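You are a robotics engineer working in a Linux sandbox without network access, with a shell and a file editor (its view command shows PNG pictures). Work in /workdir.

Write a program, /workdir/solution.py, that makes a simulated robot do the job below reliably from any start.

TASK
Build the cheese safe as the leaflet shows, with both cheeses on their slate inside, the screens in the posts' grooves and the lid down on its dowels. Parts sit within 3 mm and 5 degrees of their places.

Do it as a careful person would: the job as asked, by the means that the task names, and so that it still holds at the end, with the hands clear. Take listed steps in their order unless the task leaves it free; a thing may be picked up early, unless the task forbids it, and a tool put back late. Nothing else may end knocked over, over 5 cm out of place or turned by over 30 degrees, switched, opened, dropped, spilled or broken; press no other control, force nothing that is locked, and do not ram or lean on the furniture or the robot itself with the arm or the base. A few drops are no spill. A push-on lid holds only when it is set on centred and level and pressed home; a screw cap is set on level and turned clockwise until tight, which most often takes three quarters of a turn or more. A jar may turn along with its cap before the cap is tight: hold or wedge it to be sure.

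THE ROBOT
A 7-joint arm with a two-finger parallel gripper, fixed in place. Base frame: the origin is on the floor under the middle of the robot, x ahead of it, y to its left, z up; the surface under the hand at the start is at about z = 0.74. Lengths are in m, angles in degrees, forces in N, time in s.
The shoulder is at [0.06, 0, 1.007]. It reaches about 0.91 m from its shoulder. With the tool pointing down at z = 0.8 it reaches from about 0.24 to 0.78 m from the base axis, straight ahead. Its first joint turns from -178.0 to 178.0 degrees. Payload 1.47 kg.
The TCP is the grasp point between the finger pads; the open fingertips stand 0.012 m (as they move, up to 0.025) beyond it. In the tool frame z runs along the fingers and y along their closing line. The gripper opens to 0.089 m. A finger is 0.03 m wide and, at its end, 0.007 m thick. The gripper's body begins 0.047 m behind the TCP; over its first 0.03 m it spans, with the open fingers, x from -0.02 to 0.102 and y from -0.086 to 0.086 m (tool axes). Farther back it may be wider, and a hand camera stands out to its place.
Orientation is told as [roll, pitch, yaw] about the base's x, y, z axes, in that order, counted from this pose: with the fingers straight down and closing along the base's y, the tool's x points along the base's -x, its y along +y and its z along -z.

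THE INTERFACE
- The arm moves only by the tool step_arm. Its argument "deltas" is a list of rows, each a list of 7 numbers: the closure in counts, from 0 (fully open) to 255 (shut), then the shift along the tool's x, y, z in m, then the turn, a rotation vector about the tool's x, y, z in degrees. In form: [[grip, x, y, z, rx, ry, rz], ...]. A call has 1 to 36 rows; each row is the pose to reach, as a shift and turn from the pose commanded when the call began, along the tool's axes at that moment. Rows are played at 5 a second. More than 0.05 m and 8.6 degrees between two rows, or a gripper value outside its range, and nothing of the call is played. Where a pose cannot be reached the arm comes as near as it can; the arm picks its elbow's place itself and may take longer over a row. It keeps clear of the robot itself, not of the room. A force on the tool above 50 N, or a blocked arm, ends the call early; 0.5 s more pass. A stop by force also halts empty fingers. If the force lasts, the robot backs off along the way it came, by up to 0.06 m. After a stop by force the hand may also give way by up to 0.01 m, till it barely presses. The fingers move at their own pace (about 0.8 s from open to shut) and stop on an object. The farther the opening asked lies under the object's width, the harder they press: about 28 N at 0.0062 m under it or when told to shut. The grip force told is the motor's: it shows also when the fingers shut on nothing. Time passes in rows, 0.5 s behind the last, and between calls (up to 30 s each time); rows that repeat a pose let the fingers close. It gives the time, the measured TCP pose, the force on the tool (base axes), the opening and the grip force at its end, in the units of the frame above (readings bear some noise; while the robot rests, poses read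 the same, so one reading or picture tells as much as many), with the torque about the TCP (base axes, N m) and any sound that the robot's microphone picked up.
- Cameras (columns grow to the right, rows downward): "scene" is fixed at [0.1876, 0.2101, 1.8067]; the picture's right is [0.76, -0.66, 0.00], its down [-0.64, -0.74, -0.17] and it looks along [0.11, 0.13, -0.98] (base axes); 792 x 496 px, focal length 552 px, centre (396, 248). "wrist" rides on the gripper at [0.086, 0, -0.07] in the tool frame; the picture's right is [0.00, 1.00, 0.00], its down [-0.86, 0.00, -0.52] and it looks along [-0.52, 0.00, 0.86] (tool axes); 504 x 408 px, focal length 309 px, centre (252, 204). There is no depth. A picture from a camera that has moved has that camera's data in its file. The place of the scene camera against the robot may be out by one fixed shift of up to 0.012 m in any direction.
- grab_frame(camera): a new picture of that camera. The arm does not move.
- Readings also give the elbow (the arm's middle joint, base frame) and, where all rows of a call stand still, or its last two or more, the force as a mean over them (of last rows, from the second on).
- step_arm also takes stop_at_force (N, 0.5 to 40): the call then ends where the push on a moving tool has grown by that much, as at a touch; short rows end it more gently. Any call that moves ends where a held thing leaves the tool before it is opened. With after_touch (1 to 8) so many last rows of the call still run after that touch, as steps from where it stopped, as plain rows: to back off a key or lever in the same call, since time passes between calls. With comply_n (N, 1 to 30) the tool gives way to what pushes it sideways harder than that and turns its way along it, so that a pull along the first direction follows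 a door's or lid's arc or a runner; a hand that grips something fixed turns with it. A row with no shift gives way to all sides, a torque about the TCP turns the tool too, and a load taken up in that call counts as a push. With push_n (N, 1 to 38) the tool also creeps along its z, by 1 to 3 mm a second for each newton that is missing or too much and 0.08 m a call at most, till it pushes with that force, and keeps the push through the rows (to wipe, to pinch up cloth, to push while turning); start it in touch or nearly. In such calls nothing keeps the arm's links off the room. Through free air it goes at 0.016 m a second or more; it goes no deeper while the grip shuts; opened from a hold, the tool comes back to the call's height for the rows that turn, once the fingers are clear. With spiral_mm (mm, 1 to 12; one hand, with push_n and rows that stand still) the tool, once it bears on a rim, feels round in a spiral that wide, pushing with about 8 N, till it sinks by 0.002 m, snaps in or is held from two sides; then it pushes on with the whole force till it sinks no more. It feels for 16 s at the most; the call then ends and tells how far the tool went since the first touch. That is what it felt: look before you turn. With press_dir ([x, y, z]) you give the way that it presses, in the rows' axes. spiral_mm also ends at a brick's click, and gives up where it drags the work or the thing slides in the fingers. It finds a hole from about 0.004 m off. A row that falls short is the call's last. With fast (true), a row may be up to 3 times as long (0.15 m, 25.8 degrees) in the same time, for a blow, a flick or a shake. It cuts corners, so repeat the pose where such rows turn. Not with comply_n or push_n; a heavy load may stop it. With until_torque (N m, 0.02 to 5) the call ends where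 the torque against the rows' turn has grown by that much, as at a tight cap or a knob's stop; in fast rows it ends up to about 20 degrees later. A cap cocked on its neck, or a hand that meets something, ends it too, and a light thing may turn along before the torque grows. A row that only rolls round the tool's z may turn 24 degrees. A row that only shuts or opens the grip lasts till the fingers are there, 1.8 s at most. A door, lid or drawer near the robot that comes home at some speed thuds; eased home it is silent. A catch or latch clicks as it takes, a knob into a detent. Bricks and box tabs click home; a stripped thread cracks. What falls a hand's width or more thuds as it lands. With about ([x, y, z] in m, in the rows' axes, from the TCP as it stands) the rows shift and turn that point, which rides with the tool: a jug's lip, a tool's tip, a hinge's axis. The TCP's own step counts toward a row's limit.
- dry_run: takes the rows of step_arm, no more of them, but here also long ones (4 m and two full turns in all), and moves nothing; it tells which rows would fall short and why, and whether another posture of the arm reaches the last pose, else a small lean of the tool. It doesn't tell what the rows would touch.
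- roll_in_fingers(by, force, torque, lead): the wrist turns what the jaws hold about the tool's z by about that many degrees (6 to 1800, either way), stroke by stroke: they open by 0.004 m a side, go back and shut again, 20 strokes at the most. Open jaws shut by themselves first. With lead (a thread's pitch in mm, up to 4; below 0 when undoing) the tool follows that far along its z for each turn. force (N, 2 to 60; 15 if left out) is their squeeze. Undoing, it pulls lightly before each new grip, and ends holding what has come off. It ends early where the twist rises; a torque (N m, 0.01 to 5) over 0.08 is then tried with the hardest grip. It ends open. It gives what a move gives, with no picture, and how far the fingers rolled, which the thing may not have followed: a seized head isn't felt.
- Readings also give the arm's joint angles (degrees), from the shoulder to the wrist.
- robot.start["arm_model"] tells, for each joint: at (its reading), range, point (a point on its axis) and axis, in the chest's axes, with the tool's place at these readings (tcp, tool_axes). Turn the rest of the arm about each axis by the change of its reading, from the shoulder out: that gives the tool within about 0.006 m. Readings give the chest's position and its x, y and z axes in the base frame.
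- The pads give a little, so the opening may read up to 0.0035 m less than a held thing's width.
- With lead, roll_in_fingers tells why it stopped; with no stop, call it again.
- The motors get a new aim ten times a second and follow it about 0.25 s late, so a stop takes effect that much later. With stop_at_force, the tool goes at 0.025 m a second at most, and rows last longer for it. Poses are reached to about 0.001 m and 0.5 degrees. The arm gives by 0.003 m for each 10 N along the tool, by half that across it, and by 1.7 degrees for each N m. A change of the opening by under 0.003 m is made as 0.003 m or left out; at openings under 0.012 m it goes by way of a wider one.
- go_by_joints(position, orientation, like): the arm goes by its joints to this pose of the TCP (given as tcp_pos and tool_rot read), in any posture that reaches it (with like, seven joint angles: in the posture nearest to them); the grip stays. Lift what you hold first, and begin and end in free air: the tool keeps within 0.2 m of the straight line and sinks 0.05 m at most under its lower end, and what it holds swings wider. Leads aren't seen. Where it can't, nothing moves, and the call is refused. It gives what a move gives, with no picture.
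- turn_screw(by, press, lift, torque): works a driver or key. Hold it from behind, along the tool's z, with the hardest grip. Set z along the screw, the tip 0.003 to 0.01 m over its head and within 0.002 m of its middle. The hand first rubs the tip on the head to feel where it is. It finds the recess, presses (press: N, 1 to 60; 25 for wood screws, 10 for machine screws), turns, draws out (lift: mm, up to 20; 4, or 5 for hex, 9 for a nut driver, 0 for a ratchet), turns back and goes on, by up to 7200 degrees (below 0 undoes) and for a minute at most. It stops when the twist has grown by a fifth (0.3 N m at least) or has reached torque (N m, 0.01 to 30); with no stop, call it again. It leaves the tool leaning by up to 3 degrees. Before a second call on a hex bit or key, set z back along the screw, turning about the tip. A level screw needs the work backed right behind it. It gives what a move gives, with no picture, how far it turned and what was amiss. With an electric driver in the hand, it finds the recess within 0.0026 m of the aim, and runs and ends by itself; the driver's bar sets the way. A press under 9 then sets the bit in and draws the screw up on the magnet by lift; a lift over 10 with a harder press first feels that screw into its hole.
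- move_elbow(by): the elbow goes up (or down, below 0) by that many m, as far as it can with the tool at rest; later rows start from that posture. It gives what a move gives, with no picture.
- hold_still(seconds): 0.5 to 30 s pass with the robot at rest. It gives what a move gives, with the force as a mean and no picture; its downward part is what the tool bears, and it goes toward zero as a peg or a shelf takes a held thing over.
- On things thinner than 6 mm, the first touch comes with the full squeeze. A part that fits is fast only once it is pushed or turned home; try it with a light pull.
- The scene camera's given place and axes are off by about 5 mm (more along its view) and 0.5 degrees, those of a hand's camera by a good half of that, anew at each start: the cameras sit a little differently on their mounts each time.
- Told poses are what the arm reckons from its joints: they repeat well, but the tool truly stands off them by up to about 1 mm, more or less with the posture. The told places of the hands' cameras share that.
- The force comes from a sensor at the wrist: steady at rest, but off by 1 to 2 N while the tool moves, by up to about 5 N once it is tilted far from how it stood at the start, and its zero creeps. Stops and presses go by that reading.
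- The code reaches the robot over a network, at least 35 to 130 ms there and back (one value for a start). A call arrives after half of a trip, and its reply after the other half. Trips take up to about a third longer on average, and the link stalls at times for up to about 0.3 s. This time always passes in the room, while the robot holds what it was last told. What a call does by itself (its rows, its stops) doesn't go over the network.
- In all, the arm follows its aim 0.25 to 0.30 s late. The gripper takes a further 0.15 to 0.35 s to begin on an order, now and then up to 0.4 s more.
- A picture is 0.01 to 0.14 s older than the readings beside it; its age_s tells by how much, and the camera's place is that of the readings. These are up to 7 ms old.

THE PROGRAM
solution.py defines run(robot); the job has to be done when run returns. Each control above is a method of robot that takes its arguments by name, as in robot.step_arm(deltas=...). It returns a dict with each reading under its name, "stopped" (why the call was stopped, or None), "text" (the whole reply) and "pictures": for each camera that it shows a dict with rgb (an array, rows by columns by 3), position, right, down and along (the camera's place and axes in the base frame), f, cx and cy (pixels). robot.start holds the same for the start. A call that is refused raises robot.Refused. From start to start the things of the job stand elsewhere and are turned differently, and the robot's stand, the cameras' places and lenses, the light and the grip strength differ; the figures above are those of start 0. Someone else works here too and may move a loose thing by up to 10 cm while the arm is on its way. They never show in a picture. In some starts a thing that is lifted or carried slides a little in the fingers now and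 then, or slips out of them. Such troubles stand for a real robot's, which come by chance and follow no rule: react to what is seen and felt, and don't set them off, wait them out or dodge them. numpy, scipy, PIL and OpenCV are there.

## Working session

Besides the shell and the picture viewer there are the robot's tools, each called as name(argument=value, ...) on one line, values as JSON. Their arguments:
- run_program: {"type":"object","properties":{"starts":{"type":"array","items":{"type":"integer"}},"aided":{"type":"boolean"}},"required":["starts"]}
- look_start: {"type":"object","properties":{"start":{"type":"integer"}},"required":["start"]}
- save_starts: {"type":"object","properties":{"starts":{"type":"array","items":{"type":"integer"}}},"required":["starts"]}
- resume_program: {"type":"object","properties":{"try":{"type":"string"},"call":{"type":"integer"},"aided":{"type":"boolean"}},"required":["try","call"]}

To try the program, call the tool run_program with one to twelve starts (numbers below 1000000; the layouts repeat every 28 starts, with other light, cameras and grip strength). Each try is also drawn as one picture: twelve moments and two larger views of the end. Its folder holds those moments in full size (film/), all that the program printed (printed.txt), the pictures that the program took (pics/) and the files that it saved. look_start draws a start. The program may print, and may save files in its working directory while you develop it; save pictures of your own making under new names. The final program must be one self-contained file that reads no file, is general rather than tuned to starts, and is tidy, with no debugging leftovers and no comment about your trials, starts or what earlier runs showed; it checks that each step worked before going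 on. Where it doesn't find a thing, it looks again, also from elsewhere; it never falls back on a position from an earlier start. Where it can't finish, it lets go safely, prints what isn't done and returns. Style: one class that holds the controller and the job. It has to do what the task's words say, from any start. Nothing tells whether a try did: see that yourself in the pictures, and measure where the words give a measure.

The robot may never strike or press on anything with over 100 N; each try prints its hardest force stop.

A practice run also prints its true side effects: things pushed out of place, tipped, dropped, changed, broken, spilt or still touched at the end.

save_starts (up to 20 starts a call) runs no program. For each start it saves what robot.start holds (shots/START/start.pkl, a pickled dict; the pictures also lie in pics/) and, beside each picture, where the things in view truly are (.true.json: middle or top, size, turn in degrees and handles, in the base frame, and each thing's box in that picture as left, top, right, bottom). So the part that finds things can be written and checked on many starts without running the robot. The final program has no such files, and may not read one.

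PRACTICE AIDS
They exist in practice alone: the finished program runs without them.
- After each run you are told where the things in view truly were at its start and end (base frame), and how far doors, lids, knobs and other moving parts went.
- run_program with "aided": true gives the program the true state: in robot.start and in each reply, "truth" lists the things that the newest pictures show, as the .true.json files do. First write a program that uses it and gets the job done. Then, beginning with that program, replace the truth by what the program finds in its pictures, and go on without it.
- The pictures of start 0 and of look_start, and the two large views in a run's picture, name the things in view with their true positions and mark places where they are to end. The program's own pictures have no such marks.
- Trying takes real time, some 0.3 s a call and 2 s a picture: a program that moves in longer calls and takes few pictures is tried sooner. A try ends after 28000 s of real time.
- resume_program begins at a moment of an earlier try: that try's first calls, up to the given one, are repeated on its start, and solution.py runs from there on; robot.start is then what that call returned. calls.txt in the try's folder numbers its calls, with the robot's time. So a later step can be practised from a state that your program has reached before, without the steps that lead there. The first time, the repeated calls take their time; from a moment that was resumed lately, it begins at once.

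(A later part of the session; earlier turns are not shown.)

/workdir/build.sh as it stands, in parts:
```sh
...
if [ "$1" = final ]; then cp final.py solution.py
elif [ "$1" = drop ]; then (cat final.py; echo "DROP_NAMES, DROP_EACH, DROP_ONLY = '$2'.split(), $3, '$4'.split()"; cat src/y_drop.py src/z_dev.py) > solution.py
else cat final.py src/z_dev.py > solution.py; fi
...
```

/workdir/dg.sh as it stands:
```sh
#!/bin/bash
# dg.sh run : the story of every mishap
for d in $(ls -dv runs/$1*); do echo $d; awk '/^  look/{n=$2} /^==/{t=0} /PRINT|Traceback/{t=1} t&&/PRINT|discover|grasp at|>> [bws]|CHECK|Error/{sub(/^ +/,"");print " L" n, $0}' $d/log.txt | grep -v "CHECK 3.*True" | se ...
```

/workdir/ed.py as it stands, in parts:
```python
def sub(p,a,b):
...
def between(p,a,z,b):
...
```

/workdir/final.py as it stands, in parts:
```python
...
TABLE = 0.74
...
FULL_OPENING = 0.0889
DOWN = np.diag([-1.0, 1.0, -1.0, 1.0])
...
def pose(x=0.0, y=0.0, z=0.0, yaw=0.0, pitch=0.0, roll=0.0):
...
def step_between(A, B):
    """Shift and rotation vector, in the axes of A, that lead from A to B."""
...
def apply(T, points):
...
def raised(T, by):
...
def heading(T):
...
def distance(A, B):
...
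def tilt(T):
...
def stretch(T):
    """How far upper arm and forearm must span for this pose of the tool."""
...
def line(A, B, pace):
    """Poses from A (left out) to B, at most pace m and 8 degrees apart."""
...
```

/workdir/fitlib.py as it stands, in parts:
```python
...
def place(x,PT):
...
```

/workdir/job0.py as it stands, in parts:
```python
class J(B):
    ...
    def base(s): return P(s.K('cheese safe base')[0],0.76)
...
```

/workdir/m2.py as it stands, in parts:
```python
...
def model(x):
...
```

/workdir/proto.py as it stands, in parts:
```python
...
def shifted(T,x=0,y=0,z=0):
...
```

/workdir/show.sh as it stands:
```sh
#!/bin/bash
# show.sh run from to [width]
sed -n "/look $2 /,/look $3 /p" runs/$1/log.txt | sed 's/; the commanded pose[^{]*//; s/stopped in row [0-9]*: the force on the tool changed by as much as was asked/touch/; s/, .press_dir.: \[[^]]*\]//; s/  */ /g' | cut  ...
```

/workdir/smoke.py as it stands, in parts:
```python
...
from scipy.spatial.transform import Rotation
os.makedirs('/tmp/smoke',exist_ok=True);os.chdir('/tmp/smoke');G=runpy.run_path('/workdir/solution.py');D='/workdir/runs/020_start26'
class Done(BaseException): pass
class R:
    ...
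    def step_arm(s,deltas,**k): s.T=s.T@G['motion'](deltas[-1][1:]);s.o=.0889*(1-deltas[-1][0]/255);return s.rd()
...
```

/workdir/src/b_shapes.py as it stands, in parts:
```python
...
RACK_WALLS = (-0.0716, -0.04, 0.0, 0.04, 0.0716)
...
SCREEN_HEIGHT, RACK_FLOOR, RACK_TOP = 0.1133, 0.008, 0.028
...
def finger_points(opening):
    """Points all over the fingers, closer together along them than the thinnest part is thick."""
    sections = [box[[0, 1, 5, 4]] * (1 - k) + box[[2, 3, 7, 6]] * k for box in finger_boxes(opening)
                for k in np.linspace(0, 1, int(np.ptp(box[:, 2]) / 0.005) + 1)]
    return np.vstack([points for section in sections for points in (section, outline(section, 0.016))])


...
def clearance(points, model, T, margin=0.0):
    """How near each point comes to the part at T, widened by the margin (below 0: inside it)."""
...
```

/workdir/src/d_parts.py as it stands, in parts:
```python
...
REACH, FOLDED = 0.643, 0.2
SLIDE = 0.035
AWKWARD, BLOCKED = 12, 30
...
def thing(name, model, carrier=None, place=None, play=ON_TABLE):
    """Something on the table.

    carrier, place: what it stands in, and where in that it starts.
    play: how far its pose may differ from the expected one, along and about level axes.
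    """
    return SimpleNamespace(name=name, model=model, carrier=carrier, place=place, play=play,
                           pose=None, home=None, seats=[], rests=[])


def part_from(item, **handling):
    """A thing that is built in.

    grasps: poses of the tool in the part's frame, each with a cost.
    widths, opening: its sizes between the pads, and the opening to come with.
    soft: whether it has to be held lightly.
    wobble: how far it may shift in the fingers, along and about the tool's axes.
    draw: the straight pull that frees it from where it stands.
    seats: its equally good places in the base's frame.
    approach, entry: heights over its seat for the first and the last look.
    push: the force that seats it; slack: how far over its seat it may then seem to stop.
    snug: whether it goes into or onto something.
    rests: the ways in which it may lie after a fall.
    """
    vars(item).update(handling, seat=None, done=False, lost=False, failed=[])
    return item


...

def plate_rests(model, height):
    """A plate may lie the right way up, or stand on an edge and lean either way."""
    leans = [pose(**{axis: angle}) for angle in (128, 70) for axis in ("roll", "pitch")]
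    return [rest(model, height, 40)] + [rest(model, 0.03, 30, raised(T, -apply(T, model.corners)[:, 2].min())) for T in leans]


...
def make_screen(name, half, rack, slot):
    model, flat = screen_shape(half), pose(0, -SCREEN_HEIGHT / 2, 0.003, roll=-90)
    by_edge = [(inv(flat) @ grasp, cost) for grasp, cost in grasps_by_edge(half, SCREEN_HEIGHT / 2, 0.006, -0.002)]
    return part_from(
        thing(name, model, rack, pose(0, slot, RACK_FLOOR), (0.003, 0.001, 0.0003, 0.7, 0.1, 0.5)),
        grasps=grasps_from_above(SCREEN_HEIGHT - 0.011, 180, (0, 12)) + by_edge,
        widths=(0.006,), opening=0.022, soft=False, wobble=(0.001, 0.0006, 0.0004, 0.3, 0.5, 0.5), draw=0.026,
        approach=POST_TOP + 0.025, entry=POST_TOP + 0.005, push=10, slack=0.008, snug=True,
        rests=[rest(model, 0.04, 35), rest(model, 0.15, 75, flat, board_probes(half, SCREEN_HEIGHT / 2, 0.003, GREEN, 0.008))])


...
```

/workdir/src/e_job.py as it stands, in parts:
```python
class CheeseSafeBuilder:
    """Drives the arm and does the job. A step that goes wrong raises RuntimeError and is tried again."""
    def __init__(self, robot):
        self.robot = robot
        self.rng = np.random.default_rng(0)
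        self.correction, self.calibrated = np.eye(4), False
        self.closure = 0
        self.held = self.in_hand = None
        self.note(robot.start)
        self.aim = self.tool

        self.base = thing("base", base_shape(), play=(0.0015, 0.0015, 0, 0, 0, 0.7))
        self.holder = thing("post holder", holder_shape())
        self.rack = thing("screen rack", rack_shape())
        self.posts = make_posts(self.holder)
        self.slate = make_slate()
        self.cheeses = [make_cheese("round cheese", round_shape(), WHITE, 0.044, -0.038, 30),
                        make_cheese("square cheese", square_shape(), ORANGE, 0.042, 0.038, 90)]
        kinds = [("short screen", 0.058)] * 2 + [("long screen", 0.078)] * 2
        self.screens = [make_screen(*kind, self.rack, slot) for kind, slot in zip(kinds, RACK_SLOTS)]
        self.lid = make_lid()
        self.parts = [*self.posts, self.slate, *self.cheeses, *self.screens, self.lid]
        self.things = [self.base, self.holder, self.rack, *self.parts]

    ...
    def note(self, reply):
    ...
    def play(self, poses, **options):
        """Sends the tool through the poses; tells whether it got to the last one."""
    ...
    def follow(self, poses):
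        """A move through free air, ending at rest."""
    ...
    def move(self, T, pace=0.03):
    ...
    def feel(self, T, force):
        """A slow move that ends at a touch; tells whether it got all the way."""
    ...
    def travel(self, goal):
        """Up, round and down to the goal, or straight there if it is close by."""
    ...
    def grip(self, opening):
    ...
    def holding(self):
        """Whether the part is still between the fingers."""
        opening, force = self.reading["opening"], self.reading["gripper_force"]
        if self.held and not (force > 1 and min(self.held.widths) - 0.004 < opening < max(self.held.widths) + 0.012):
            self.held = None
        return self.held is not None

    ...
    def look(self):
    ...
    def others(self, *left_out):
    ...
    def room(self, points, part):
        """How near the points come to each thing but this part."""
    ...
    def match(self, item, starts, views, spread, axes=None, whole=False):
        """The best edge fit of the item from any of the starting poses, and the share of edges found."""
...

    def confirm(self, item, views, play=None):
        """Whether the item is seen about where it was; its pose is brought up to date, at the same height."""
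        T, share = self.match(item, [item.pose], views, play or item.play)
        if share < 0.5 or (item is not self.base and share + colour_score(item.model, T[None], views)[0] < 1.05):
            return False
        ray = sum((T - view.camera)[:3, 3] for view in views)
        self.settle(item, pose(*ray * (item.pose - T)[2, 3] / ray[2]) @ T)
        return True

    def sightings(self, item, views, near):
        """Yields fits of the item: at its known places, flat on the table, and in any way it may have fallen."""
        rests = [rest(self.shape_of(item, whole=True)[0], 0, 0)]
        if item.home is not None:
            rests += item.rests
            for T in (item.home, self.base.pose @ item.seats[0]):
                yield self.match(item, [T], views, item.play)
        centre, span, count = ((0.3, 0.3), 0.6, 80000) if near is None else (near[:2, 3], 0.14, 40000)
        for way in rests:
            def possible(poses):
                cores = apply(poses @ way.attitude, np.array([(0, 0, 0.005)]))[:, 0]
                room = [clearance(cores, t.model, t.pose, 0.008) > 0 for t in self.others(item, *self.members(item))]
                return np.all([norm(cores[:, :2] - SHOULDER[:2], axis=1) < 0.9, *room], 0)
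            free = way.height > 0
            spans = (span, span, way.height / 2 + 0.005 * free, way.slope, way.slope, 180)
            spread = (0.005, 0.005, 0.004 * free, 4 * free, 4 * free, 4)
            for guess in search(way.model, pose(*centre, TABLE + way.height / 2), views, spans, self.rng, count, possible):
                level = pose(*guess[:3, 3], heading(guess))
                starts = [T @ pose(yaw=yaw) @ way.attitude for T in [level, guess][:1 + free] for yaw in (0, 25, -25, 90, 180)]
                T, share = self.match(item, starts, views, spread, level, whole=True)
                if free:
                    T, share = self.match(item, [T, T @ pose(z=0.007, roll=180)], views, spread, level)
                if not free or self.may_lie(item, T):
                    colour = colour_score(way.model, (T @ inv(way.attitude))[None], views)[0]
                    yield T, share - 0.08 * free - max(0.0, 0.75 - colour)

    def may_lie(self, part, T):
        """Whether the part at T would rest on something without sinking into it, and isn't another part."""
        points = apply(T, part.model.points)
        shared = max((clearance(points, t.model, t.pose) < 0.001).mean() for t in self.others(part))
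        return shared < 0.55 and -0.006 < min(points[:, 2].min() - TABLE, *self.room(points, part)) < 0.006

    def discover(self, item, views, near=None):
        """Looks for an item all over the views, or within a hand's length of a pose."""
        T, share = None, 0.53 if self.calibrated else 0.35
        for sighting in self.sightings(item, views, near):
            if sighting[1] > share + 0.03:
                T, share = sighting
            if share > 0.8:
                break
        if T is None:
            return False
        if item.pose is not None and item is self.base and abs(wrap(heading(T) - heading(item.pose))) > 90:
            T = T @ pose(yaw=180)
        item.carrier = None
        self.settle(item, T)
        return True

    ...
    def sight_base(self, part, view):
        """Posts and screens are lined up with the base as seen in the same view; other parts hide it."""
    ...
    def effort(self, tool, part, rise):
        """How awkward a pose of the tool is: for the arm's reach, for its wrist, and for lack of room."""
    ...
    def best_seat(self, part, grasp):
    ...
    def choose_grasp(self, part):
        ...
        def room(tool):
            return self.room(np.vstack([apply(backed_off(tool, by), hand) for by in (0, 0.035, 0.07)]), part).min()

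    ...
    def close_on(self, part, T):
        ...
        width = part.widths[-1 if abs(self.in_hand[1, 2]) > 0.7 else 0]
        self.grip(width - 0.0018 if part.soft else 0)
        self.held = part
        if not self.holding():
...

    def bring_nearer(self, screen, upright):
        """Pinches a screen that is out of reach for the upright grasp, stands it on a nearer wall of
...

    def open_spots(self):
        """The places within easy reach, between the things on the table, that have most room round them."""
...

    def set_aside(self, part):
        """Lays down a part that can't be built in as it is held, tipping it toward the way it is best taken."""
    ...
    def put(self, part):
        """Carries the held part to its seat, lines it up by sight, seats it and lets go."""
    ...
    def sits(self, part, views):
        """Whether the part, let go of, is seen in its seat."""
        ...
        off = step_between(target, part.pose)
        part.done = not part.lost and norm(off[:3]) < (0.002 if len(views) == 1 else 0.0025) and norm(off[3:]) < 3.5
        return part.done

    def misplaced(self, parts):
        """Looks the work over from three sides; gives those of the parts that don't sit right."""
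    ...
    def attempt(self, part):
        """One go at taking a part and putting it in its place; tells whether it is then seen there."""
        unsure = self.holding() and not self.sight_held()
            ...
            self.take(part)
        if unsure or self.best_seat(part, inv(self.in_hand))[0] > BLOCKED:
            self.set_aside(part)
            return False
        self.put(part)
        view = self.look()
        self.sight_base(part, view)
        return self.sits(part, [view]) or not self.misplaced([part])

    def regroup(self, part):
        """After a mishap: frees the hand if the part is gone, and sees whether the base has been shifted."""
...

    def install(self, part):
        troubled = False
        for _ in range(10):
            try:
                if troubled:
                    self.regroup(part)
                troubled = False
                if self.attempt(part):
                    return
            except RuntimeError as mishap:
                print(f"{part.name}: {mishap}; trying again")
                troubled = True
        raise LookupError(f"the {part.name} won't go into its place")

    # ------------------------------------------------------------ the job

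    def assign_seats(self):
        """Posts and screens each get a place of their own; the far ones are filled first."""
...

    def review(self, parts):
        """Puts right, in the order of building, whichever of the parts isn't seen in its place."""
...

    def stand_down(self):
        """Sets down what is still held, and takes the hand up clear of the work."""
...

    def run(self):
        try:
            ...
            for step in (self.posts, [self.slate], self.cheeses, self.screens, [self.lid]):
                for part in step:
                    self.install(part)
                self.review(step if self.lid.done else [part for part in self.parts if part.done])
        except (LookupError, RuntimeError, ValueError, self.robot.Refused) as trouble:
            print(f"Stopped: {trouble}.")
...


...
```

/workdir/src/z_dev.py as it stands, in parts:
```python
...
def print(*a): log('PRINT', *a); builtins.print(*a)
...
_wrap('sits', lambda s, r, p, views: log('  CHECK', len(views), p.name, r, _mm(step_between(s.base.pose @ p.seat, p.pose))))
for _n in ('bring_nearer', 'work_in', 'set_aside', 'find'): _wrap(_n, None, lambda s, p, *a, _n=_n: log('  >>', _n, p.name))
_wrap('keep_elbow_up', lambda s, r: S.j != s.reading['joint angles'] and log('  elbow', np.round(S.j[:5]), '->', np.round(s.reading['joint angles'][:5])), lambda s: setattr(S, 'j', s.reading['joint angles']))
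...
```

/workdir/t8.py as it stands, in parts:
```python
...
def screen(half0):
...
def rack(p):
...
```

```bash
cd /workdir && cp -r src src_v3 && cat > /tmp/e3.py <<'EOF'
import sys; sys.path.insert(0,'/workdir')
from ed import *
J,D,B='e_job.py','d_parts.py','b_shapes.py'
sub(D,'seat=None, done=False, lost=False, failed=[])','seat=None, done=False, lost=False, failed=[], tolerance=0.0025)')
sub(D,'pose=None, home=None, seats=[], rests=[])','pose=None, home=None, seats=[], rests=[], regrips=[])')
sub(D,'''    rests: the ways in which it may lie after a fall.
''','''    rests: the ways in which it may lie after a fall.
    regrips: the ways in which a hold on it can be changed without letting it fall over.
''')
sub(D,'''def plate_rests(''','''def screen_regrips(half):
    """Attitudes of a screen on an edge, each with a grasp to change to there, and a cost.

    On a rail that is the middle of the other rail; on its side it is a corner, half way to that.
    """
    ways = []
    for turn, (wide, high) in zip(range(0, 360, 90), [(half, SCREEN_HEIGHT / 2), (SCREEN_HEIGHT / 2, half)] * 2):
        attitude = pose(z=high, pitch=turn) @ pose(z=-SCREEN_HEIGHT / 2)
        for side in (-1, 1) if turn % 180 else (0,):
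            tool = pose(side * (wide - 0.011), 0, 2 * high - 0.011, pitch=45 * side)
            ways += [(attitude, inv(attitude) @ tool @ pose(yaw=yaw) @ DOWN, 5 * abs(side)) for yaw in (0, 180)]
    return ways


def plate_rests(''')
sub(D,'push=10, slack=0.008, snug=True,\n','push=10, slack=0.008, snug=True, regrips=screen_regrips(half),\n')
sub(J,'WHITE, 0.044, -0.038','WHITE, 0.0436, -0.038')
sub(J,'not (force > 1 and','not (force > 0.6 and')
sub(J,'''        self.grip(width - 0.0018 if part.soft else 0)
''','''        for opening in (width + 0.0018, width - 0.0018) if part.soft else (0,):
            self.grip(opening)
''')
sub(B,'int(np.ptp(box[:, 2]) / 0.005) + 1)]','int(norm(box[3] - box[1]) / 0.005) + 1)]')
sub(J,'for by in (0, 0.035, 0.07)]','for by in (0, 0.015, 0.03, 0.05, 0.07)]')
sub(J,'(0.002 if len(views) == 1 else 0.0025)','(0.002 if len(views) == 1 else part.tolerance)')
sub(J,'''    def confirm(self, item, views, play=None):
        """Whether the item is seen about where it was; its pose is brought up to date, at the same height."""
        T, share = self.match(item, [item.pose], views, play or item.play)
''','''    def confirm(self, item, views, play=None, shifts=(0,)):
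        """Whether the item is seen about where it was; its pose is brought up to date, at the same height."""
        T, share = self.match(item, [item.pose @ pose(y=y) for y in shifts], views, play or item.play)
''')
sub(J,'if not free or self.may_lie(item, T):','if not self.is_another(item, T) and (not free or self.may_lie(item, T)):')
between(J,'    def may_lie(','    def discover(','''    def is_another(self, item, T):
        """Whether most edges of the item at T belong to some other thing."""
        points = apply(T, item.model.points)
        return any((clearance(points, t.model, t.pose) < 0.001).mean() > 0.55 for t in self.others(item))

    def may_lie(self, part, T):
        """Whether the part at T would rest on something without sinking into it."""
        points = apply(T, part.model.points)
        return abs(min(points[:, 2].min() - TABLE, *self.room(points, part))) < 0.006

''')
between(J,'    def bring_nearer(','    def open_spots(','''    def slide_to(self, screen, stand, grasp):
        """Lowers the held screen till it stands, and slides the loosened fingers over it to the grasp."""
        self.feel(raised(stand, -0.008) @ inv(self.in_hand), 3)
        if not self.holding():
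            raise RuntimeError("it slipped out")
        self.held, screen.pose = None, stand
        self.grip(0.013)
        corners = apply(stand, screen.model.corners)
        self.follow([T @ pose(z=min(0.0, apply(inv(T), corners)[:, 2].min() + 0.035))
                     for T in line(self.aim, stand @ grasp, 0.01)])

    def bring_nearer(self, screen, upright):
        """Pinches a screen that is out of reach for the upright grasp, and stands it on a nearer wall of the rack."""
        top = screen.pose @ pose(z=SCREEN_HEIGHT) @ pose(*-upright[:3, 3]) @ upright
        pinches = [top @ pose(roll=side * lean) @ pose(z=-0.018) for lean in range(45) for side in (1, -1)]
        pinch = next((T for T in pinches if stretch(raised(T, 0.03)) < REACH), None)
        if pinch is None:
            raise LookupError(f"the {screen.name} is out of reach")
        self.move(raised(pinch, 0.03))
        if not self.feel(pinch, 5) and distance(self.tool, pinch) > 0.003:
            raise RuntimeError("the fingers met something")
        self.close_on(screen, pinch @ pose(z=0.018) @ inv(top) @ screen.pose)
        self.move(raised(pinch, 0.03), 0.005)
        screen.carrier = None
        self.confirm(self.rack, [self.look()], shifts=np.arange(-0.028, 0.03, 0.007))
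        stands = [self.rack.pose @ pose(0, y, RACK_TOP, heading(inv(self.rack.pose) @ screen.pose)) for y in RACK_WALLS]
        stand = min(stands, key=lambda T: 100 * max(0, stretch(T @ upright) - REACH + 0.004) + distance(T, screen.pose))
        if distance(stand, screen.pose) > 0.13:
            self.travel(raised(stand, 0.03) @ inv(self.in_hand))
        self.move(raised(stand, 0.012) @ inv(self.in_hand), 0.012)
        self.slide_to(screen, stand, upright)

    def regrip(self, screen):
        """Changes an odd hold on a screen for a better one, at an open spot on the table."""
        hold, spots = inv(self.in_hand), self.open_spots()

        def trouble(way):
            stand, grasp, cost = way
            cost += BLOCKED * (self.room(apply(stand, screen.model.points), screen).min() < 0.01)
            return cost + self.effort(stand @ hold, screen, SLIDE) + self.effort(stand @ grasp, screen, SLIDE)

        stand, grasp, _ = min(((spot @ pose(yaw=yaw) @ attitude, grasp, cost) for attitude, grasp, cost in screen.regrips
                               if grasp[1, 1] * hold[1, 1] > 0 and (attitude @ hold)[2, 2] < -0.3
                               for spot in spots for yaw in range(0, 360, 30)), key=trouble)
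        self.travel(raised(stand, SLIDE) @ hold)
        self.slide_to(screen, stand, grasp)
        self.close_on(screen, stand)

''')
sub(J,'''        if unsure or self.best_seat(part, inv(self.in_hand))[0] > BLOCKED:
            self.set_aside(part)
            return False
        self.put(part)
        view = self.look()
        self.sight_base(part, view)
        return self.sits(part, [view]) or not self.misplaced([part])
''','''        unfit = unsure or self.best_seat(part, inv(self.in_hand))[0] > BLOCKED
        if part.regrips and (unfit or tilt(self.in_hand) > 18):
            self.regrip(part)
        elif unfit:
            self.set_aside(part)
        else:
            self.put(part)
            view = self.look()
            self.sight_base(part, view)
            if not self.sits(part, [view]):
                self.misplaced([part])
''')
sub(J,'''"""One go at taking a part and putting it in its place; tells whether it is then seen there."""''','''"""One go at taking a part, putting it in its place and seeing it there; or at getting a better hold."""''')
between(J,'    def install(','    # ------------------------------------------------------------ the job','''    def install(self, part):
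        """Tries until the part is seen in its place; tells whether it went in at the first go."""
        troubled = False
        for go in range(12):
            try:
                if troubled:
                    self.regroup(part)
                troubled = False
                self.attempt(part)
            except RuntimeError as mishap:
                print(f"{part.name}: {mishap}; trying again")
                troubled = True
            if part.done:
                return go == 0
        raise LookupError(f"the {part.name} won't go into its place")

''')
between(J,'    def review(','    def stand_down(','''    def review(self):
        """Puts right, in the order of building, whatever has been built in but isn't seen in its place."""
        parts = [self.lid] if self.lid.done else [part for part in self.parts if part.done]
        for _ in range(4):
            wrong = self.misplaced(parts)
            if not wrong:
                return
            self.install(wrong[0])
        raise LookupError(f"the {wrong[0].name} doesn't stay in its place")

    def build(self, step):
        """One step of the leaflet. The work is looked over at its end and after any mishap.

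        A part that has passed is later taken up again only if it has clearly been shifted.
        """
        for part in step:
            if not self.install(part) or part is step[-1]:
                self.review()
        for part in step:
            part.tolerance = 0.0035

''')
sub(J,'''                for part in step:
                    self.install(part)
                self.review(step if self.lid.done else [part for part in self.parts if part.done])
''','''                self.build(step)
''')
sub('z_dev.py',"'set_aside', 'find')","'set_aside', 'find', 'regrip')")
EOF
python /tmp/e3.py && cat > src/y_drop.py <<'EOF'


# ======== development only: opens the fingers on the way, to practise the recovery
_D = SimpleNamespace(rng=None, left={}, names=DROP_NAMES, each=DROP_EACH, only=DROP_ONLY)
_play0, _install0, _mis0 = CheeseSafeBuilder.play, CheeseSafeBuilder.install, CheeseSafeBuilder.misplaced
def _dplay(self, poses, **k):
    p = self.held
    if _D.rng is None and self.base.pose is not None: _D.rng = np.random.default_rng(int(abs(self.base.pose[0, 3]) * 1e6))
    if p and any(n in p.name for n in _D.names) and _D.left.setdefault(id(p), _D.each) > 0 and norm((poses[-1] - self.aim)[:2, 3]) > 0.05 and tilt(self.in_hand) < 35 and (p.name != 'post' or _D.rng.random() < .7):
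        _D.left[id(p)] -= 1
        first = next(i for i, T in enumerate(poses) if norm((T - self.aim)[:2, 3]) > 0.015)
        cut = first + int(_D.rng.integers(-2, 2)) if 'early' in _D.names else int(_D.rng.uniform(.25, .9) * len(poses)) + 1
        rows = [[self.closure if i < cut else max(0, round(255 * (1 - (p.widths[0] + .008) / FULL_OPENING))), T] for i, T in enumerate(poses[:max(cut, 0) + 4])]
        for f in range(0, len(rows), 30):
            self.note(self.robot.step_arm(deltas=[[c, *map(float, step_between(self.aim, T))] for c, T in rows[f:f + 30]], **k)); self.aim = self.tool
        self.grip(p.widths[0] + .008); self.play([self.aim] * 4)
        raise RuntimeError('PRACTICE DROP')
    return _play0(self, poses, **k)
CheeseSafeBuilder.play = _dplay
if _D.only:
    CheeseSafeBuilder.install = lambda s, p: _install0(s, p) if any(n in p.name for n in _D.only) else True
    _build0 = CheeseSafeBuilder.build
    CheeseSafeBuilder.build = lambda s, step: _build0(s, step) if any(n in step[0].name for n in _D.only) else None
EOF
./build.sh && python smoke.py 16 2>&1 | tail -3; ./build.sh drop "screen early" 1 "post screen"
```

```text
1462 final.py
post: it isn't seen in the fingers; trying again
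smoke ok 17
1462 final.py
```

run_program(starts=[61,55,62,63], aided=true)

```text
start 61: the program ran to its end; ended at 396 s after 171 calls; force stops 0; side effects: none; picture: runs/041_start61/film.png
truly, at the start (base frame, m): cheese safe base middle [0.486, 0.437, 0.75], turned -89.0 degrees; grooved post middle [0.099, 0.559, 0.818], turned -33.0 degrees; grooved post middle [0.147, 0.527, 0.818], turned -33.0 degrees; grooved post middle [0.196, 0.495, 0.818], turned -33.0 degrees; grooved post middle [0.244, 0.463, 0.818], turned -33.0 degrees; short screen middle [0.269, 0.622, 0.805], turned -22.0 degrees; short screen middle [0.284, 0.659, 0.805], turned -22.0 degrees; long screen middle [0.299, 0.696, 0.805], turned -22.0 degrees; long screen middle [0.314, 0.733, 0.805], turned -22.0 degrees; cheese slate middle [0.553, 0.125, 0.775], turned -111.0 degrees; round cheese middle [0.416, 0.248, 0.755], turned 22.0 degrees; square cheese middle [0.668, 0.062, 0.753], turned 47.0 degrees; cheese safe lid middle [0.724, 0.232, 0.762], turned -40.0 degrees
truly, at the end (base frame, m): cheese safe base middle [0.486, 0.437, 0.75], turned -89.0 degrees; grooved post middle [0.422, 0.351, 0.818], turned -89.0 degrees; grooved post middle [0.551, 0.352, 0.818], turned -179.0 degrees; grooved post middle [0.42, 0.521, 0.818], turned -89.0 degrees; grooved post middle [0.55, 0.522, 0.818], turned 90.0 degrees; short screen middle [0.485, 0.627, 0.743], turned -161.0 degrees; short screen middle [0.284, 0.659, 0.805], turned -22.0 degrees; long screen middle [0.299, 0.696, 0.805], turned -22.0 degrees; long screen middle [0.314, 0.733, 0.805], turned -22.0 degrees; cheese slate middle [0.553, 0.125, 0.775], turned -111.0 degrees; round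 cheese middle [0.416, 0.248, 0.755], turned 22.0 degrees; square cheese middle [0.668, 0.062, 0.753], turned 47.0 degrees; cheese safe lid middle [0.724, 0.232, 0.762], turned -40.0 degrees; screen holder middle [0.292, 0.678, 0.754], turned -22.0 degrees; post holder middle [0.172, 0.511, 0.75], turned -33.0 degrees
short screen: PRACTICE DROP; trying again
short screen: the fingers met something; trying again
short screen: the fingers met something; trying again
Stopped: the hand can't get at the short screen.
Not in place: slate, round cheese, square cheese, short screen, short screen, long screen, long screen, lid

start 55: the program ran to its end; ended at 666 s after 310 calls; force stops 0; side effects: none; picture: runs/041_start55/film.png
truly, at the start (base frame, m): cheese safe base middle [0.444, 0.266, 0.75], turned 35.0 degrees; grooved post middle [0.153, 0.501, 0.818], turned -61.0 degrees; grooved post middle [0.181, 0.45, 0.818], turned -61.0 degrees; grooved post middle [0.208, 0.399, 0.818], turned -61.0 degrees; grooved post middle [0.236, 0.348, 0.818], turned -61.0 degrees; short screen middle [0.323, 0.544, 0.805], turned -38.0 degrees; short screen middle [0.348, 0.575, 0.805], turned -38.0 degrees; long screen middle [0.372, 0.607, 0.805], turned -38.0 degrees; long screen middle [0.396, 0.639, 0.805], turned -38.0 degrees; cheese slate middle [0.479, 0.038, 0.775], turned -58.0 degrees; round cheese middle [0.371, 0.098, 0.755], turned 34.0 degrees; square cheese middle [0.53, -0.085, 0.753], turned -175.0 degrees; cheese safe lid middle [0.699, 0.071, 0.762], turned 22.0 degrees
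truly, at the end (base frame, m): cheese safe base middle [0.444, 0.266, 0.75], turned 35.0 degrees; grooved post middle [0.337, 0.27, 0.818], turned -55.0 degrees; grooved post middle [0.411, 0.164, 0.818], turned -145.0 degrees; grooved post middle [0.475, 0.368, 0.818], turned -145.0 degrees; grooved post middle [0.55, 0.262, 0.818], turned 35.0 degrees; short screen middle [0.512, 0.315, 0.817], turned 125.0 degrees; short screen middle [0.381, 0.414, 0.743], turned 30.0 degrees; long screen middle [0.372, 0.607, 0.805], turned -38.0 degrees; long screen middle [0.396, 0.639, 0.805], turned -38.0 degrees; cheese slate middle [0.479, 0.038, 0.775], turned -58.0 degrees; round cheese middle [0.371, 0.098, 0.755], turned 34.0 degrees; square cheese middle [0.53, -0.085, 0.753], turned -175.0 degrees; cheese safe lid middle [0.699, 0.071, 0.762], turned 22.0 degrees; post holder middle [0.194, 0.424, 0.75], turned -62.0 degrees; screen holder middle [0.36, 0.591, 0.754], turned -38.0 degrees; cheese safe leaflet middle [0.73, 0.467, 0.873], turned -58.0 degrees
short screen: PRACTICE DROP; trying again
short screen: the arm was stopped (out of reach); trying again
short screen: PRACTICE DROP; trying again
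Stopped: the hand can't get at the short screen.
Not in place: slate, round cheese, square cheese, short screen, long screen, long screen, lid

start 62: the program ran to its end; ended at 653 s after 288 calls; force stops 0; side effects: none; picture: runs/041_start62/film.png
truly, at the start (base frame, m): cheese safe base middle [0.46, 0.313, 0.75], turned -155.0 degrees; grooved post middle [0.116, 0.541, 0.818], turned -46.0 degrees; grooved post middle [0.156, 0.499, 0.818], turned -46.0 degrees; grooved post middle [0.196, 0.457, 0.818], turned -46.0 degrees; grooved post middle [0.236, 0.416, 0.818], turned -46.0 degrees; short screen middle [0.252, 0.538, 0.805], turned -49.0 degrees; short screen middle [0.283, 0.564, 0.805], turned -49.0 degrees; long screen middle [0.313, 0.59, 0.805], turned -49.0 degrees; long screen middle [0.343, 0.616, 0.805], turned -49.0 degrees; cheese slate middle [0.474, 0.075, 0.775], turned -55.0 degrees; round cheese middle [0.553, -0.107, 0.755], turned 106.0 degrees; square cheese middle [0.588, -0.037, 0.753], turned 137.0 degrees; cheese safe lid middle [0.699, 0.132, 0.762], turned -72.0 degrees; post holder middle [0.176, 0.478, 0.75], turned -46.0 degrees; screen holder middle [0.298, 0.577, 0.754], turned -49.0 degrees
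truly, at the end (base frame, m): cheese safe base middle [0.46, 0.312, 0.75], turned -155.0 degrees; grooved post middle [0.41, 0.217, 0.818], turned -65.0 degrees; grooved post middle [0.355, 0.334, 0.818], turned -155.0 degrees; grooved post middle [0.564, 0.29, 0.818], turned -155.0 degrees; grooved post middle [0.509, 0.407, 0.818], turned -155.0 degrees; short screen middle [0.536, 0.348, 0.817], turned 115.0 degrees; short screen middle [0.39, 0.45, 0.797], turned -30.0 degrees; long screen middle [0.314, 0.591, 0.805], turned -50.0 degrees; long screen middle [0.345, 0.617, 0.805], turned -50.0 degrees; cheese slate middle [0.474, 0.075, 0.775], turned -55.0 degrees; round cheese middle [0.553, -0.107, 0.755], turned 106.0 degrees; square cheese middle [0.588, -0.037, 0.753], turned 137.0 degrees; cheese safe lid middle [0.699, 0.132, 0.762], turned -72.0 degrees; cheese safe leaflet middle [0.567, 0.577, 0.873], turned -51.0 degrees; screen holder middle [0.299, 0.579, 0.754], turned -50.0 degrees; post holder middle [0.175, 0.478, 0.75], turned -46.0 degrees
short screen: PRACTICE DROP; trying again
short screen: PRACTICE DROP; trying again
short screen: the fingers met something; trying again
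short screen: the fingers met something; trying again
short screen: the fingers met something; trying again
short screen: the fingers met something; trying again
short screen: the arm was stopped (out of reach); trying again
short screen: the hand can't be raised; trying again
short screen: the hand can't be raised; trying again
short screen: the hand can't be raised; trying again
short screen: the hand can't be raised; trying again
Stopped: the short screen won't go into its place.
Not in place: slate, round cheese, square cheese, short screen, long screen, long screen, lid

start 63: the program ran to its end; ended at 285 s after 138 calls; force stops 0; side effects: none; picture: runs/041_start63/film.png
truly, at the start (base frame, m): cheese safe base middle [0.367, 0.481, 0.75], turned 5.0 degrees; grooved post middle [-0.01, 0.614, 0.818], turned -46.0 degrees; grooved post middle [0.03, 0.572, 0.818], turned -46.0 degrees; grooved post middle [0.07, 0.53, 0.818], turned -46.0 degrees; grooved post middle [0.11, 0.488, 0.818], turned -46.0 degrees; short screen middle [0.109, 0.677, 0.805], turned -51.0 degrees; short screen middle [0.141, 0.702, 0.805], turned -51.0 degrees; long screen middle [0.172, 0.727, 0.805], turned -51.0 degrees; long screen middle [0.203, 0.752, 0.805], turned -51.0 degrees; cheese slate middle [0.427, 0.216, 0.775], turned -43.0 degrees; round cheese middle [0.408, 0.107, 0.755], turned 138.0 degrees; square cheese middle [0.504, 0.055, 0.753], turned -42.0 degrees; cheese safe lid middle [0.632, 0.267, 0.762], turned -136.0 degrees
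truly, at the end (base frame, m): cheese safe base middle [0.367, 0.481, 0.75], turned 5.0 degrees; grooved post middle [0.287, 0.409, 0.818], turned 4.0 degrees; grooved post middle [0.457, 0.423, 0.818], turned -175.0 degrees; grooved post middle [0.277, 0.539, 0.818], turned -85.0 degrees; grooved post middle [0.446, 0.553, 0.818], turned -85.0 degrees; short screen middle [0.116, 0.702, 0.819], turned -51.0 degrees; short screen middle [0.142, 0.703, 0.805], turned -51.0 degrees; long screen middle [0.172, 0.727, 0.805], turned -51.0 degrees; long screen middle [0.203, 0.752, 0.805], turned -51.0 degrees; cheese slate middle [0.427, 0.216, 0.775], turned -43.0 degrees; round cheese middle [0.408, 0.107, 0.755], turned 138.0 degrees; square cheese middle [0.504, 0.055, 0.753], turned -42.0 degrees; cheese safe lid middle [0.632, 0.267, 0.762], turned -136.0 degrees; post holder middle [0.05, 0.551, 0.75], turned -46.0 degrees; screen holder middle [0.156, 0.714, 0.754], turned -51.0 degrees
short screen: PRACTICE DROP; trying again
Stopped: the hand can't get at the short screen.
Not in place: slate, round cheese, square cheese, short screen, short screen, long screen, long screen, lid
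```

```bash
cd /workdir; sed -i 's/>> \[bws\]/>> [bwsr]/' dg.sh; ./dg.sh 041 | grep -v "discover base"
```

```text
runs/041_start55
 L41 short screen: PRACTICE DROP
 L45 discover short screen True ([0.422, 0.428, 0.756], -155, 89, 'vs [-0.2 1.5 2.3] yaw 3.4 tilt 90')
 L45 grasp at [ 30. -0. -14.] tilt 0 skew 40 lean 52 effort 2.06 seat 0.23
 L45 short screen: the arm was stopped (out of reach)
 L49 discover short screen True ([0.423, 0.428, 0.755], -157, 90, 'vs [0.2 1.2 1.1] yaw 0.6 tilt 90')
 L49 grasp at [ 30. -0. -14.] tilt 0 skew 40 lean 51 effort 3.16 seat 0.23
 L54 >> work_in short screen
 L56 CHECK 1 short screen False [ 2.5 -0.4 -0.6 -0. 0.1 -0.2]
 L59 CHECK 3 short screen False [-0.5 0.5 -2.3 0.5 -0.4 0.5]
 L62 discover short screen False ([0.513, 0.316, 0.876], 125, 1, 'vs [-31. 163.1 54.9] yaw 1.6 tilt 99')
 L69 discover short screen True ([0.577, 0.108, 0.756], -23, 82, 'vs [0.1 0.7 0.5] yaw 34.1 tilt 99')
 L72 discover short screen True ([0.511, 0.199, 0.773], -23, 82, 'vs [-0.1 0.8 1. ] yaw 33.6 tilt 99')
 L72 grasp at [-34. -0. -15.] tilt 5 skew 40 lean 44 effort 5.04 seat 2.17
 L78 CHECK 1 short screen True [ 0.4 0.9 -1.2 0.2 0.2 -0. ]
 L81 CHECK 3 post False [-1.9 -4.4 2.2 0.2 0.1 0.2]
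 L93 short screen: PRACTICE DROP
 L97 discover short screen True ([0.352, 0.464, 0.744], -77, 90, 'vs [-0.5 0.5 0.9] yaw -17.4 tilt 90')
 L97 Stopped: the hand can't get at the short screen.
 L97 Not in place: slate, round cheese, square cheese, short screen, long screen, long screen, lid
runs/041_start61
 L37 short screen: PRACTICE DROP
 L41 discover short screen True ([0.504, 0.574, 0.744], -153, 89, 'vs [0.9 0.2 0.7] yaw 7.9 tilt 90')
 L41 grasp at [-73. 0. 24.] tilt 85 skew 40 lean 50 effort 34.73 seat 159.14
 L42 short screen: the fingers met something
 L46 discover short screen True ([0.468, 0.681, 0.743], -129, 90, 'vs [ 0.7 -0.2 0.6] yaw 32.1 tilt 90')
 L46 grasp at [73. 0. 82.] tilt 85 skew 32 lean 58 effort 41.54 seat 71.26
 L47 short screen: the fingers met something
 L51 discover short screen True ([0.504, 0.573, 0.744], -153, 89, 'vs [0.9 0.1 0.7] yaw 8.3 tilt 90')
 L51 Stopped: the hand can't get at the short screen.
 L51 Not in place: slate, round cheese, square cheese, short screen, short screen, long screen, long screen, lid
runs/041_start62
 L37 short screen: PRACTICE DROP
 L41 discover short screen True ([0.254, 0.536, 0.766], 130, 22, 'vs [ 1.7 -0.5 0.1] yaw -0.9 tilt 22')
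 L41 grasp at [ 0. 0. 127.] tilt 0 skew 8 lean 14 effort 1.20 seat 0.19
 L46 CHECK 1 short screen True [-0.5 0.3 1.1 0.4 -0.3 0.1]
 L50 short screen: PRACTICE DROP
 L54 discover short screen True ([0.329, 0.383, 0.757], 99, 90, 'vs [1.5 0.4 1.3] yaw 1.4 tilt 90')
 L54 grasp at [-35. -0. -13.] tilt 25 skew 24 lean 61 effort 6.07 seat 0.32
 L55 short screen: the fingers met something
 L59 discover short screen True ([0.329, 0.383, 0.756], 99, 90, 'vs [1.1 0.3 0.8] yaw 1.2 tilt 90')
 L59 grasp at [-35. -0. -13.] tilt 25 skew 24 lean 62 effort 12.11 seat 0.36
 L60 short screen: the fingers met something
 L64 discover short screen True ([0.313, 0.495, 0.756], 99, 90, 'vs [1. 0.2 0.7] yaw 0.9 tilt 90')
 L64 grasp at [ 35. 0. 126.] tilt 25 skew 24 lean 62 effort 8.69 seat 0.32
 L65 short screen: the fingers met something
 L69 discover short screen True ([0.314, 0.496, 0.755], 98, 90, 'vs [ 0.6 -0.4 1.4] yaw 0.0 tilt 90')
 L69 grasp at [ 35. 0. 126.] tilt 25 skew 24 lean 62 effort 9.97 seat 0.32
 L70 short screen: the fingers met something
 L74 discover short screen True ([0.329, 0.384, 0.755], 98, 90, 'vs [ 0.8 -0.2 1.4] yaw -0.3 tilt 90')
 L74 grasp at [-73. 0. 89.] tilt 85 skew 40 lean 40 effort 4.45 seat 166.32
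 L75 >> regrip short screen
 L76 >> regrip short screen
 L76 short screen: the arm was stopped (out of reach)
 L76 short screen: the hand can't be raised
 L76 short screen: the hand can't be raised
 L76 short screen: the hand can't be raised
 L76 short screen: the hand can't be raised
 L78 >> regrip short screen
 L78 Stopped: the short screen won't go into its place.
 L78 Not in place: slate, round cheese, square cheese, short screen, long screen, long screen, lid
runs/041_start63
 L37 short screen: PRACTICE DROP
 L41 discover short screen True ([0.098, 0.688, 0.767], -51, 22, 'vs [-1.2 -0.3 0.3] yaw -0.4 tilt 22')
 L41 Stopped: the hand can't get at the short screen.
 L41 Not in place: slate, round cheese, square cheese, short screen, short screen, long screen, long screen, lid
```

```bash
cd /workdir && (./show.sh 041_start62 55 56 200;./show.sh 041_start62 65 66 200; ./show.sh 041_start62 75 78 330; ./show.sh 041_start55 45 46 330;  ./show.sh 041_start55 50 56 150) | grep -v "match base\|STATE\|q=0.[0-3]" | sed 's/force: .*joint/joint/; s/elbow: \[[^]]*\]//; s/out of reach, approached as far as the arm can//' | cut -c1-230
```

```text
 look 55 call 180 t=383.1 z=0.809 r=0.379 tw=-87 tilt=61 J3=-132 open=0.0215 gf=0.1
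 match short screen q=0.68 moved [-1.4 0.4 -0.8 0.1 -0.3 -0.8] | vs truth [-0.1 -0.7 1.3] yaw 1.1 tilt 90
 stop touch{'stop_at_force': 5} short [-2.7 -0.2 3.9 -0.1 0.2 -0.3] F [-1.3, 0.8, 1.7] open 0.0211 t 387.2 call 182
PRINT short screen: the fingers met something; trying again
 let go; in base [ 90.4 -119.6 16.6]
 grip 0.0220 -> 0.0211 0.0 F [-1.4, 1.1, 2.3]
 unwind [ 153. -54. -132. 173. -28.] -> [ 8. -26. 25. 126. 17.]
 look 56 call 187 t=394.7 z=1.110 r=0.468 tw=0 tilt=28 J3=25 open=0.0215 gf=0.0
 look 65 call 215 t=480.2 z=0.806 r=0.378 tw=-88 tilt=62 J3=-131 open=0.0215 gf=0.0
 match short screen q=0.69 moved [ 0.5 -0.2 -0.2 -0.1 -0.2 0.1] | vs truth [0.7 0.4 0.9] yaw 0.4 tilt 90
 stop touch{'stop_at_force': 5} short [-2.2 -0.6 7.1 0.1 -0. -0.1] F [-0.7, -0.1, 0.0] open 0.0215 t 484.3 call 217
PRINT short screen: the fingers met something; trying again
 let go; in base [ 55.5 -229.3 15.6]
 grip 0.0220 -> 0.0215 0.0 F [-0.5, -0.2, 0.0]
 unwind [ 151. -56. -131. 174. -26.] -> [ 8. -26. 25. 126. 16.]
 look 66 call 222 t=491.5 z=1.110 r=0.468 tw=0 tilt=28 J3=25 open=0.0215 gf=0.2
 look 75 call 255 t=585.2 z=0.836 r=0.479 tw=-30 tilt=39 J3=13 open=0.0221 gf=0.1
 match short screen q=0.85 moved [-1.2 0.4 0.8 0. -0.2 0.5] | vs truth [-0.7 0.5 1.2] yaw -0.4 tilt 90
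 grip 0.0000 -> 0.0112 28.1 F [-1.0, -0.7, 2.0]
 >> regrip short screen
 stop touch{'stop_at_force': 3} short [-1.2 0.3 11.6 -0.1 0.3 -0.2] F [-1.5, -0.1, 0.4] open 0.0063 t 602.7 call 262
 grip 0.0130 -> 0.0129 0.1 F [-1.3, 0.0, -0.3]
 grip 0.0000 -> 0.0059 27.1 F [-0.8, 0.0, -0.2]
 look 76 call 266 t=608.4 z=0.845 r=0.559 tw=25 tilt=45 J3=-59 open=0.0059 gf=27.1
 match short screen q=0.91 moved [-0. -0.5 -0.1 0.1 -0. 0.1] | vs truth [-0.8 -0.5 0.1] yaw 8.9 tilt 90
 match short screen q=0.90 moved [-3.1 -0.4 0.3 0.1 -0.6 0.1] | vs truth [-0.5 -0.3 -0.4] yaw 8.9 tilt 90
 HELD short screen True [ 41.3 0.4 -24.8] tilt 44.7 foot z 0.058 T [0.03, -0.11, -0.03]
 >> regrip short screen
 elbow [119. 35. -59. 139. 2.] -> [110. 31. -41. 134. 52.]
 stop None {} short [ -4. -18.2 152.4 -23.9 -43. -64.9] F [-0.9, -0.1, -0.2] open 0.0059 t 618.3 call 268
 t: 618.3 tcp_pos: [0.3665, 0.4641, 1.0292] tool_rot: [0.0, 4.0, -97.3] joint angles: [175.5, -42.5, -92.6, 89.5, -42.5, 84.6, 0.6]  out of reach, approached as far as the ar
PRINT short screen: the arm was stopped (out of reach); trying again
 stop None {} short [ 3.4 -2.5 -40.2 0. -0.5 -0.6] F [-0.9, -0.1, -0.2] open 0.0059 t 619.1 call 269
 t: 619.1 tcp_pos: [0.3689, 0.4635, 1.0397] tool_rot: [0.0, 4.5, -97.9] joint angles: [175.3, -40.1, -93.8, 88.6, -40.0, 84.1, -0.6]  out of reach, approached as far as the arm
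PRINT short screen: the hand can't be raised; trying again
 stop None {} short [ 2.8 -0.7 -32.2 0. 0. -0. ] F [-1.1, -0.2, -0.3] open 0.0059 t 619.9 call 270
 t: 619.9 tcp_pos: [0.3696, 0.4631, 1.0477] tool_rot: [0.0, 4.5, -97.9] joint angles: [175.7, -39.8, -93.7, 87.3, -39.6, 85.2, -1.0]  out of reach, approached as far as the a
PRINT short screen: the hand can't be raised; trying again
 stop None {} short [ 3.2 -0.7 -16.5 0. -0.5 -0.5] F [-1.0, 0.1, -0.3] open 0.0059 t 620.9 call 271
 t: 620.9 tcp_pos: [0.37, 0.4613, 1.0633] tool_rot: [0.0, 5.0, -98.4] joint angles: [175.4, -38.9, -92.9, 85.7, -38.8, 86.5, -1.1]  
PRINT short screen: the hand can't be raised; trying again
 stop None {} short [ 1.8 -0.5 -10.3 0. 0. -0. ] F [-0.7, -0.3, -0.6] open 0.0059 t 621.7 call 272
 t: 621.7 tcp_pos: [0.3704, 0.4603, 1.0696] tool_rot: [0.0, 5.0, -98.4] joint angles: [175.6, -38.7, -92.8, 84.8, -38.5, 87.3, -1.5]  out of reach, approached as far as the ar
PRINT short screen: the hand can't be raised; trying again
 stop None {} short [ 0.7 -1.3 -5.4 0. -0.5 -0. ] F [-0.7, -0.1, -0.4] open 0.0059 t 622.5 call 273
 t: 622.5 tcp_pos: [0.3717, 0.4599, 1.0746] tool_rot: [0.0, 5.5, -98.4] joint angles: [175.3, -37.3, -93.5, 84.5, -37.1, 86.8, -2.4]  out of reach, approached as far as the ar
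 unwind [176. -39. -93. 85. -38.] -> [ 8. -26. 25. 126. 16.]
 look 77 call 275 t=626.5 z=1.110 r=0.467 tw=-0 tilt=28 J3=25 open=0.0059 gf=26.9
 look 78 call 276 t=626.5 z=1.110 r=0.467 tw=-0 tilt=28 J3=25 open=0.0059 gf=26.9
 look 45 call 137 t=255.8 z=1.088 r=0.571 tw=93 tilt=0 J3=-26 open=0.0888 gf=0.1
 match short screen q=0.44 moved [ 1.8 4.9 -4. -5.9 -4.2 -175. ] | vs truth [ 5.4 -28. 34.9] yaw 31.2 tilt 90
 match short screen q=0.50 moved [ -1.6 0.5 6.3 178.8 -5.9 2.4] | vs truth [ 4.4 -36.3 -71.7] yaw 27.4 tilt 90
 match short screen q=0.43 moved [ 3.1 -4.9 -0.9 2.2 1.6 88. ] | vs truth [-37. 36.6 36.9] yaw 28.7 tilt 90
 match short screen q=0.50 moved [ 0. -4.4 0.3 -3. -0.2 -2.8] | vs truth [-38. 35.5 37.1] yaw 25.9 tilt 90
 match short screen q=0.47 moved [-0.3 0.5 4.3 2.1 5.5 93.7] | vs truth [-14.5 16.7 42.6] yaw 32.4 tilt 90
 match short screen q=0.56 moved [ -5.8 -0.4 5.8 177.2 1.3 5.7] | vs truth [-13.2 8.4 -64.5] yaw 33.2 tilt 90
 match short screen q=0.98 moved [ 2.1 5.2 -1.8 0.8 -1.5 -11.8] | vs truth [-0.2 1.5 2.3] yaw 3.4 tilt 90
 match short screen q=0.97 moved [-0. -0. 0. -0. 0. -0.1] | vs truth [-0.2 1.5 2.3] yaw 3.4 tilt 90
 discover short screen True ([0.422, 0.428, 0.756], -155, 89, '| vs truth [-0.2 1.5 2.3] yaw 3.4 tilt 90')
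 grasp at [ 30. -0. -14.] tilt 0 skew 40 lean 52 effort 2.06 seat 0.23 stretch 0.348
 stop None {} short [-24.4 87.2 72.4 0.1 0.1 0. ] F [-0.6, 0.3, -0.1] open 0.0224 t 276.3 call 139
 t: 276.3 tcp_pos: [0.3808, 0.3682, 0.9375] tool_rot: [-50.6, 11.8, 112.1] joint angles: [-20.1, -29.2, 71.6, 145.8, -56.1, 8.7, 174.8]  out of reach, approached as far as th
PRINT short screen: the arm was stopped (out of reach); trying again
 let go; in base [ 75.3 144.6 15.7]
 grip 0.0220 -> 0.0224 0.1 F [-0.8, 0.4, -0.2]
 unwind [ 10. -37. 49. 155. -35.] -> [ 20. -32. 12. 132. 10.]
 look 46 call 144 t=283.9 z=1.110 r=0.427 tw=-0 tilt=28 J3=12 open=0.0224 gf=0.0
 look 50 call 155 t=321.1 z=0.821 r=0.490 tw=104 tilt=51 J3=87 open=0.0216 gf=0.1
 match short screen q=0.88 moved [ 2.6 0.9 -0.3 -0.1 0.5 -0.4] | vs truth [ 1.2 -2. 0.7] yaw -0.0 tilt 90
 grip 0.0000 -> 0.0112 25.6 F [-1.1, 0.7, 1.9]
 elbow [ -21. 98. 84. 138. -150.] -> [ -21. 95. 84. 138. -148.]
 look 51 call 163 t=334.3 z=1.039 r=0.555 tw=87 tilt=0 J3=131 open=0.0064 gf=25.9
 match short screen q=0.49 moved [-0.5 -0.3 -0.2 -0.1 -0.1 -0.3] | vs truth [-0.9 -4.1 4.9] yaw 0.3 tilt 176
 match short screen q=0.46 moved [-0.8 0.3 5.6 0.1 -0.1 -0.3] | vs truth [-1.5 -4.1 -4.8] yaw 0.3 tilt 176
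 match short screen q=0.69 moved [-2.8 -0.1 1.2 0.1 -0.3 0.3] | vs truth [-17.4 19.6 29.9] yaw -0.2 tilt 176
 HELD short screen True [28.8 0. 3.2] tilt 32.3 foot z 0.3018 T [-0.09, 0.08, -0.01]
 look 52 call 166 t=337.6 z=1.018 r=0.552 tw=87 tilt=32 J3=114 open=0.0064 gf=25.0
 match short screen q=0.65 moved [-0.2 -0. 0.1 0. -0.1 -0. ] | vs truth [-24.5 29.3 10.9] yaw 0.0 tilt 149
 match short screen q=0.73 moved [-2. -0.2 17.6 -0.1 0.3 -0.4] | vs truth [-25.3 30.4 -10.7] yaw 0.4 tilt 149
 HELD short screen True [ 42.1 -0.1 -14. ] tilt 32.0 foot z 0.244 T [-0.05, 0.2, -0.11]
 look 53 call 168 t=339.3 z=1.040 r=0.552 tw=87 tilt=32 J3=114 open=0.0064 gf=25.3
 match short screen q=0.49 moved [ 0. 0.2 -0. -0.1 0. -0.1] | vs truth [-25.1 30.1 -10.5] yaw 0.0 tilt 149
 match short screen q=0.45 moved [-0.3 0.2 -0.4 -0.1 0. -0.2] | vs truth [-25.3 30.4 -14.1] yaw 0.1 tilt 149
 match short screen q=0.79 moved [ 2.9 0.2 -3.3 -0.1 0.9 -0.1] | vs truth [-43.7 57. 20.7] yaw 0.1 tilt 149
 HELD short screen True [32.5 0. 7.4] tilt 63.1 foot z 0.2894 T [-0.05, 0.17, -0.09]
 look 54 call 170 t=341.2 z=1.032 r=0.552 tw=88 tilt=63 J3=94 open=0.0064 gf=26.1
 match short screen q=0.61 moved [-0. -0.1 0. -0. -0. -0. ] | vs truth [-43.5 57.1 -20.1] yaw 1.1 tilt 118
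 match short screen q=0.67 moved [ 1.7 0. 0.5 -0. 0.1 -0. ] | vs truth [-42.6 55.6 -24.6] yaw 1.0 tilt 118
 HELD short screen True [32.5 -0. 7.4] tilt 63.1 foot z 0.2666 T [0.14, 0.27, -0.18]
 stop touch{'stop_at_force': 10} short [-97.4 0.4 48.5 -0.1 -0.5 -0.1] F [1.0, 0.9, 1.9] open 0.0064 t 345.2 call 172
 >> work_in short screen
 look 55 call 173 t=345.2 z=0.990 r=0.552 tw=88 tilt=64 J3=92 open=0.0064 gf=25.3
 match short screen q=0.65 moved [-0.8 -0.1 0.8 0. -0.3 -0. ] | vs truth [-53.1 66.1 -29.6] yaw 4.9 tilt 105
 match short screen q=0.66 moved [ 0.4 -0.1 0.1 0. 0. -0. ] | vs truth [-52.4 64.9 -32.9] yaw 4.9 tilt 105
 HELD short screen True [33.6 -0.2 7.8] tilt 63.3 foot z 0.223 T [0.16, 0.26, -0.16]
 stop None {'push_n': 16, 'spiral_mm': 3} short [ 75. 0.4 -25.9 -1.6 -7.5 -0.1] F [0.9, 0.8, 2.6] open 0.0061 t 354.8 call 174
 t: 354.8 tcp_pos: [0.5264, 0.2978, 0.9104] tool_rot: [-3.1, 71.1, 123.0] force: [0.9, 0.8, 2.6] mean force: [-0.01, 2.34, 8.19] wrist_torque: [0.27, 
 let go; in base [ 85. 0.8 119.4]
 grip 0.0220 -> 0.0221 0.1 F [0.9, 0.7, 2.1]
 look 56 call 178 t=360.1 z=0.952 r=0.551 tw=87 tilt=63 J3=88 open=0.0221 gf=0.0
```

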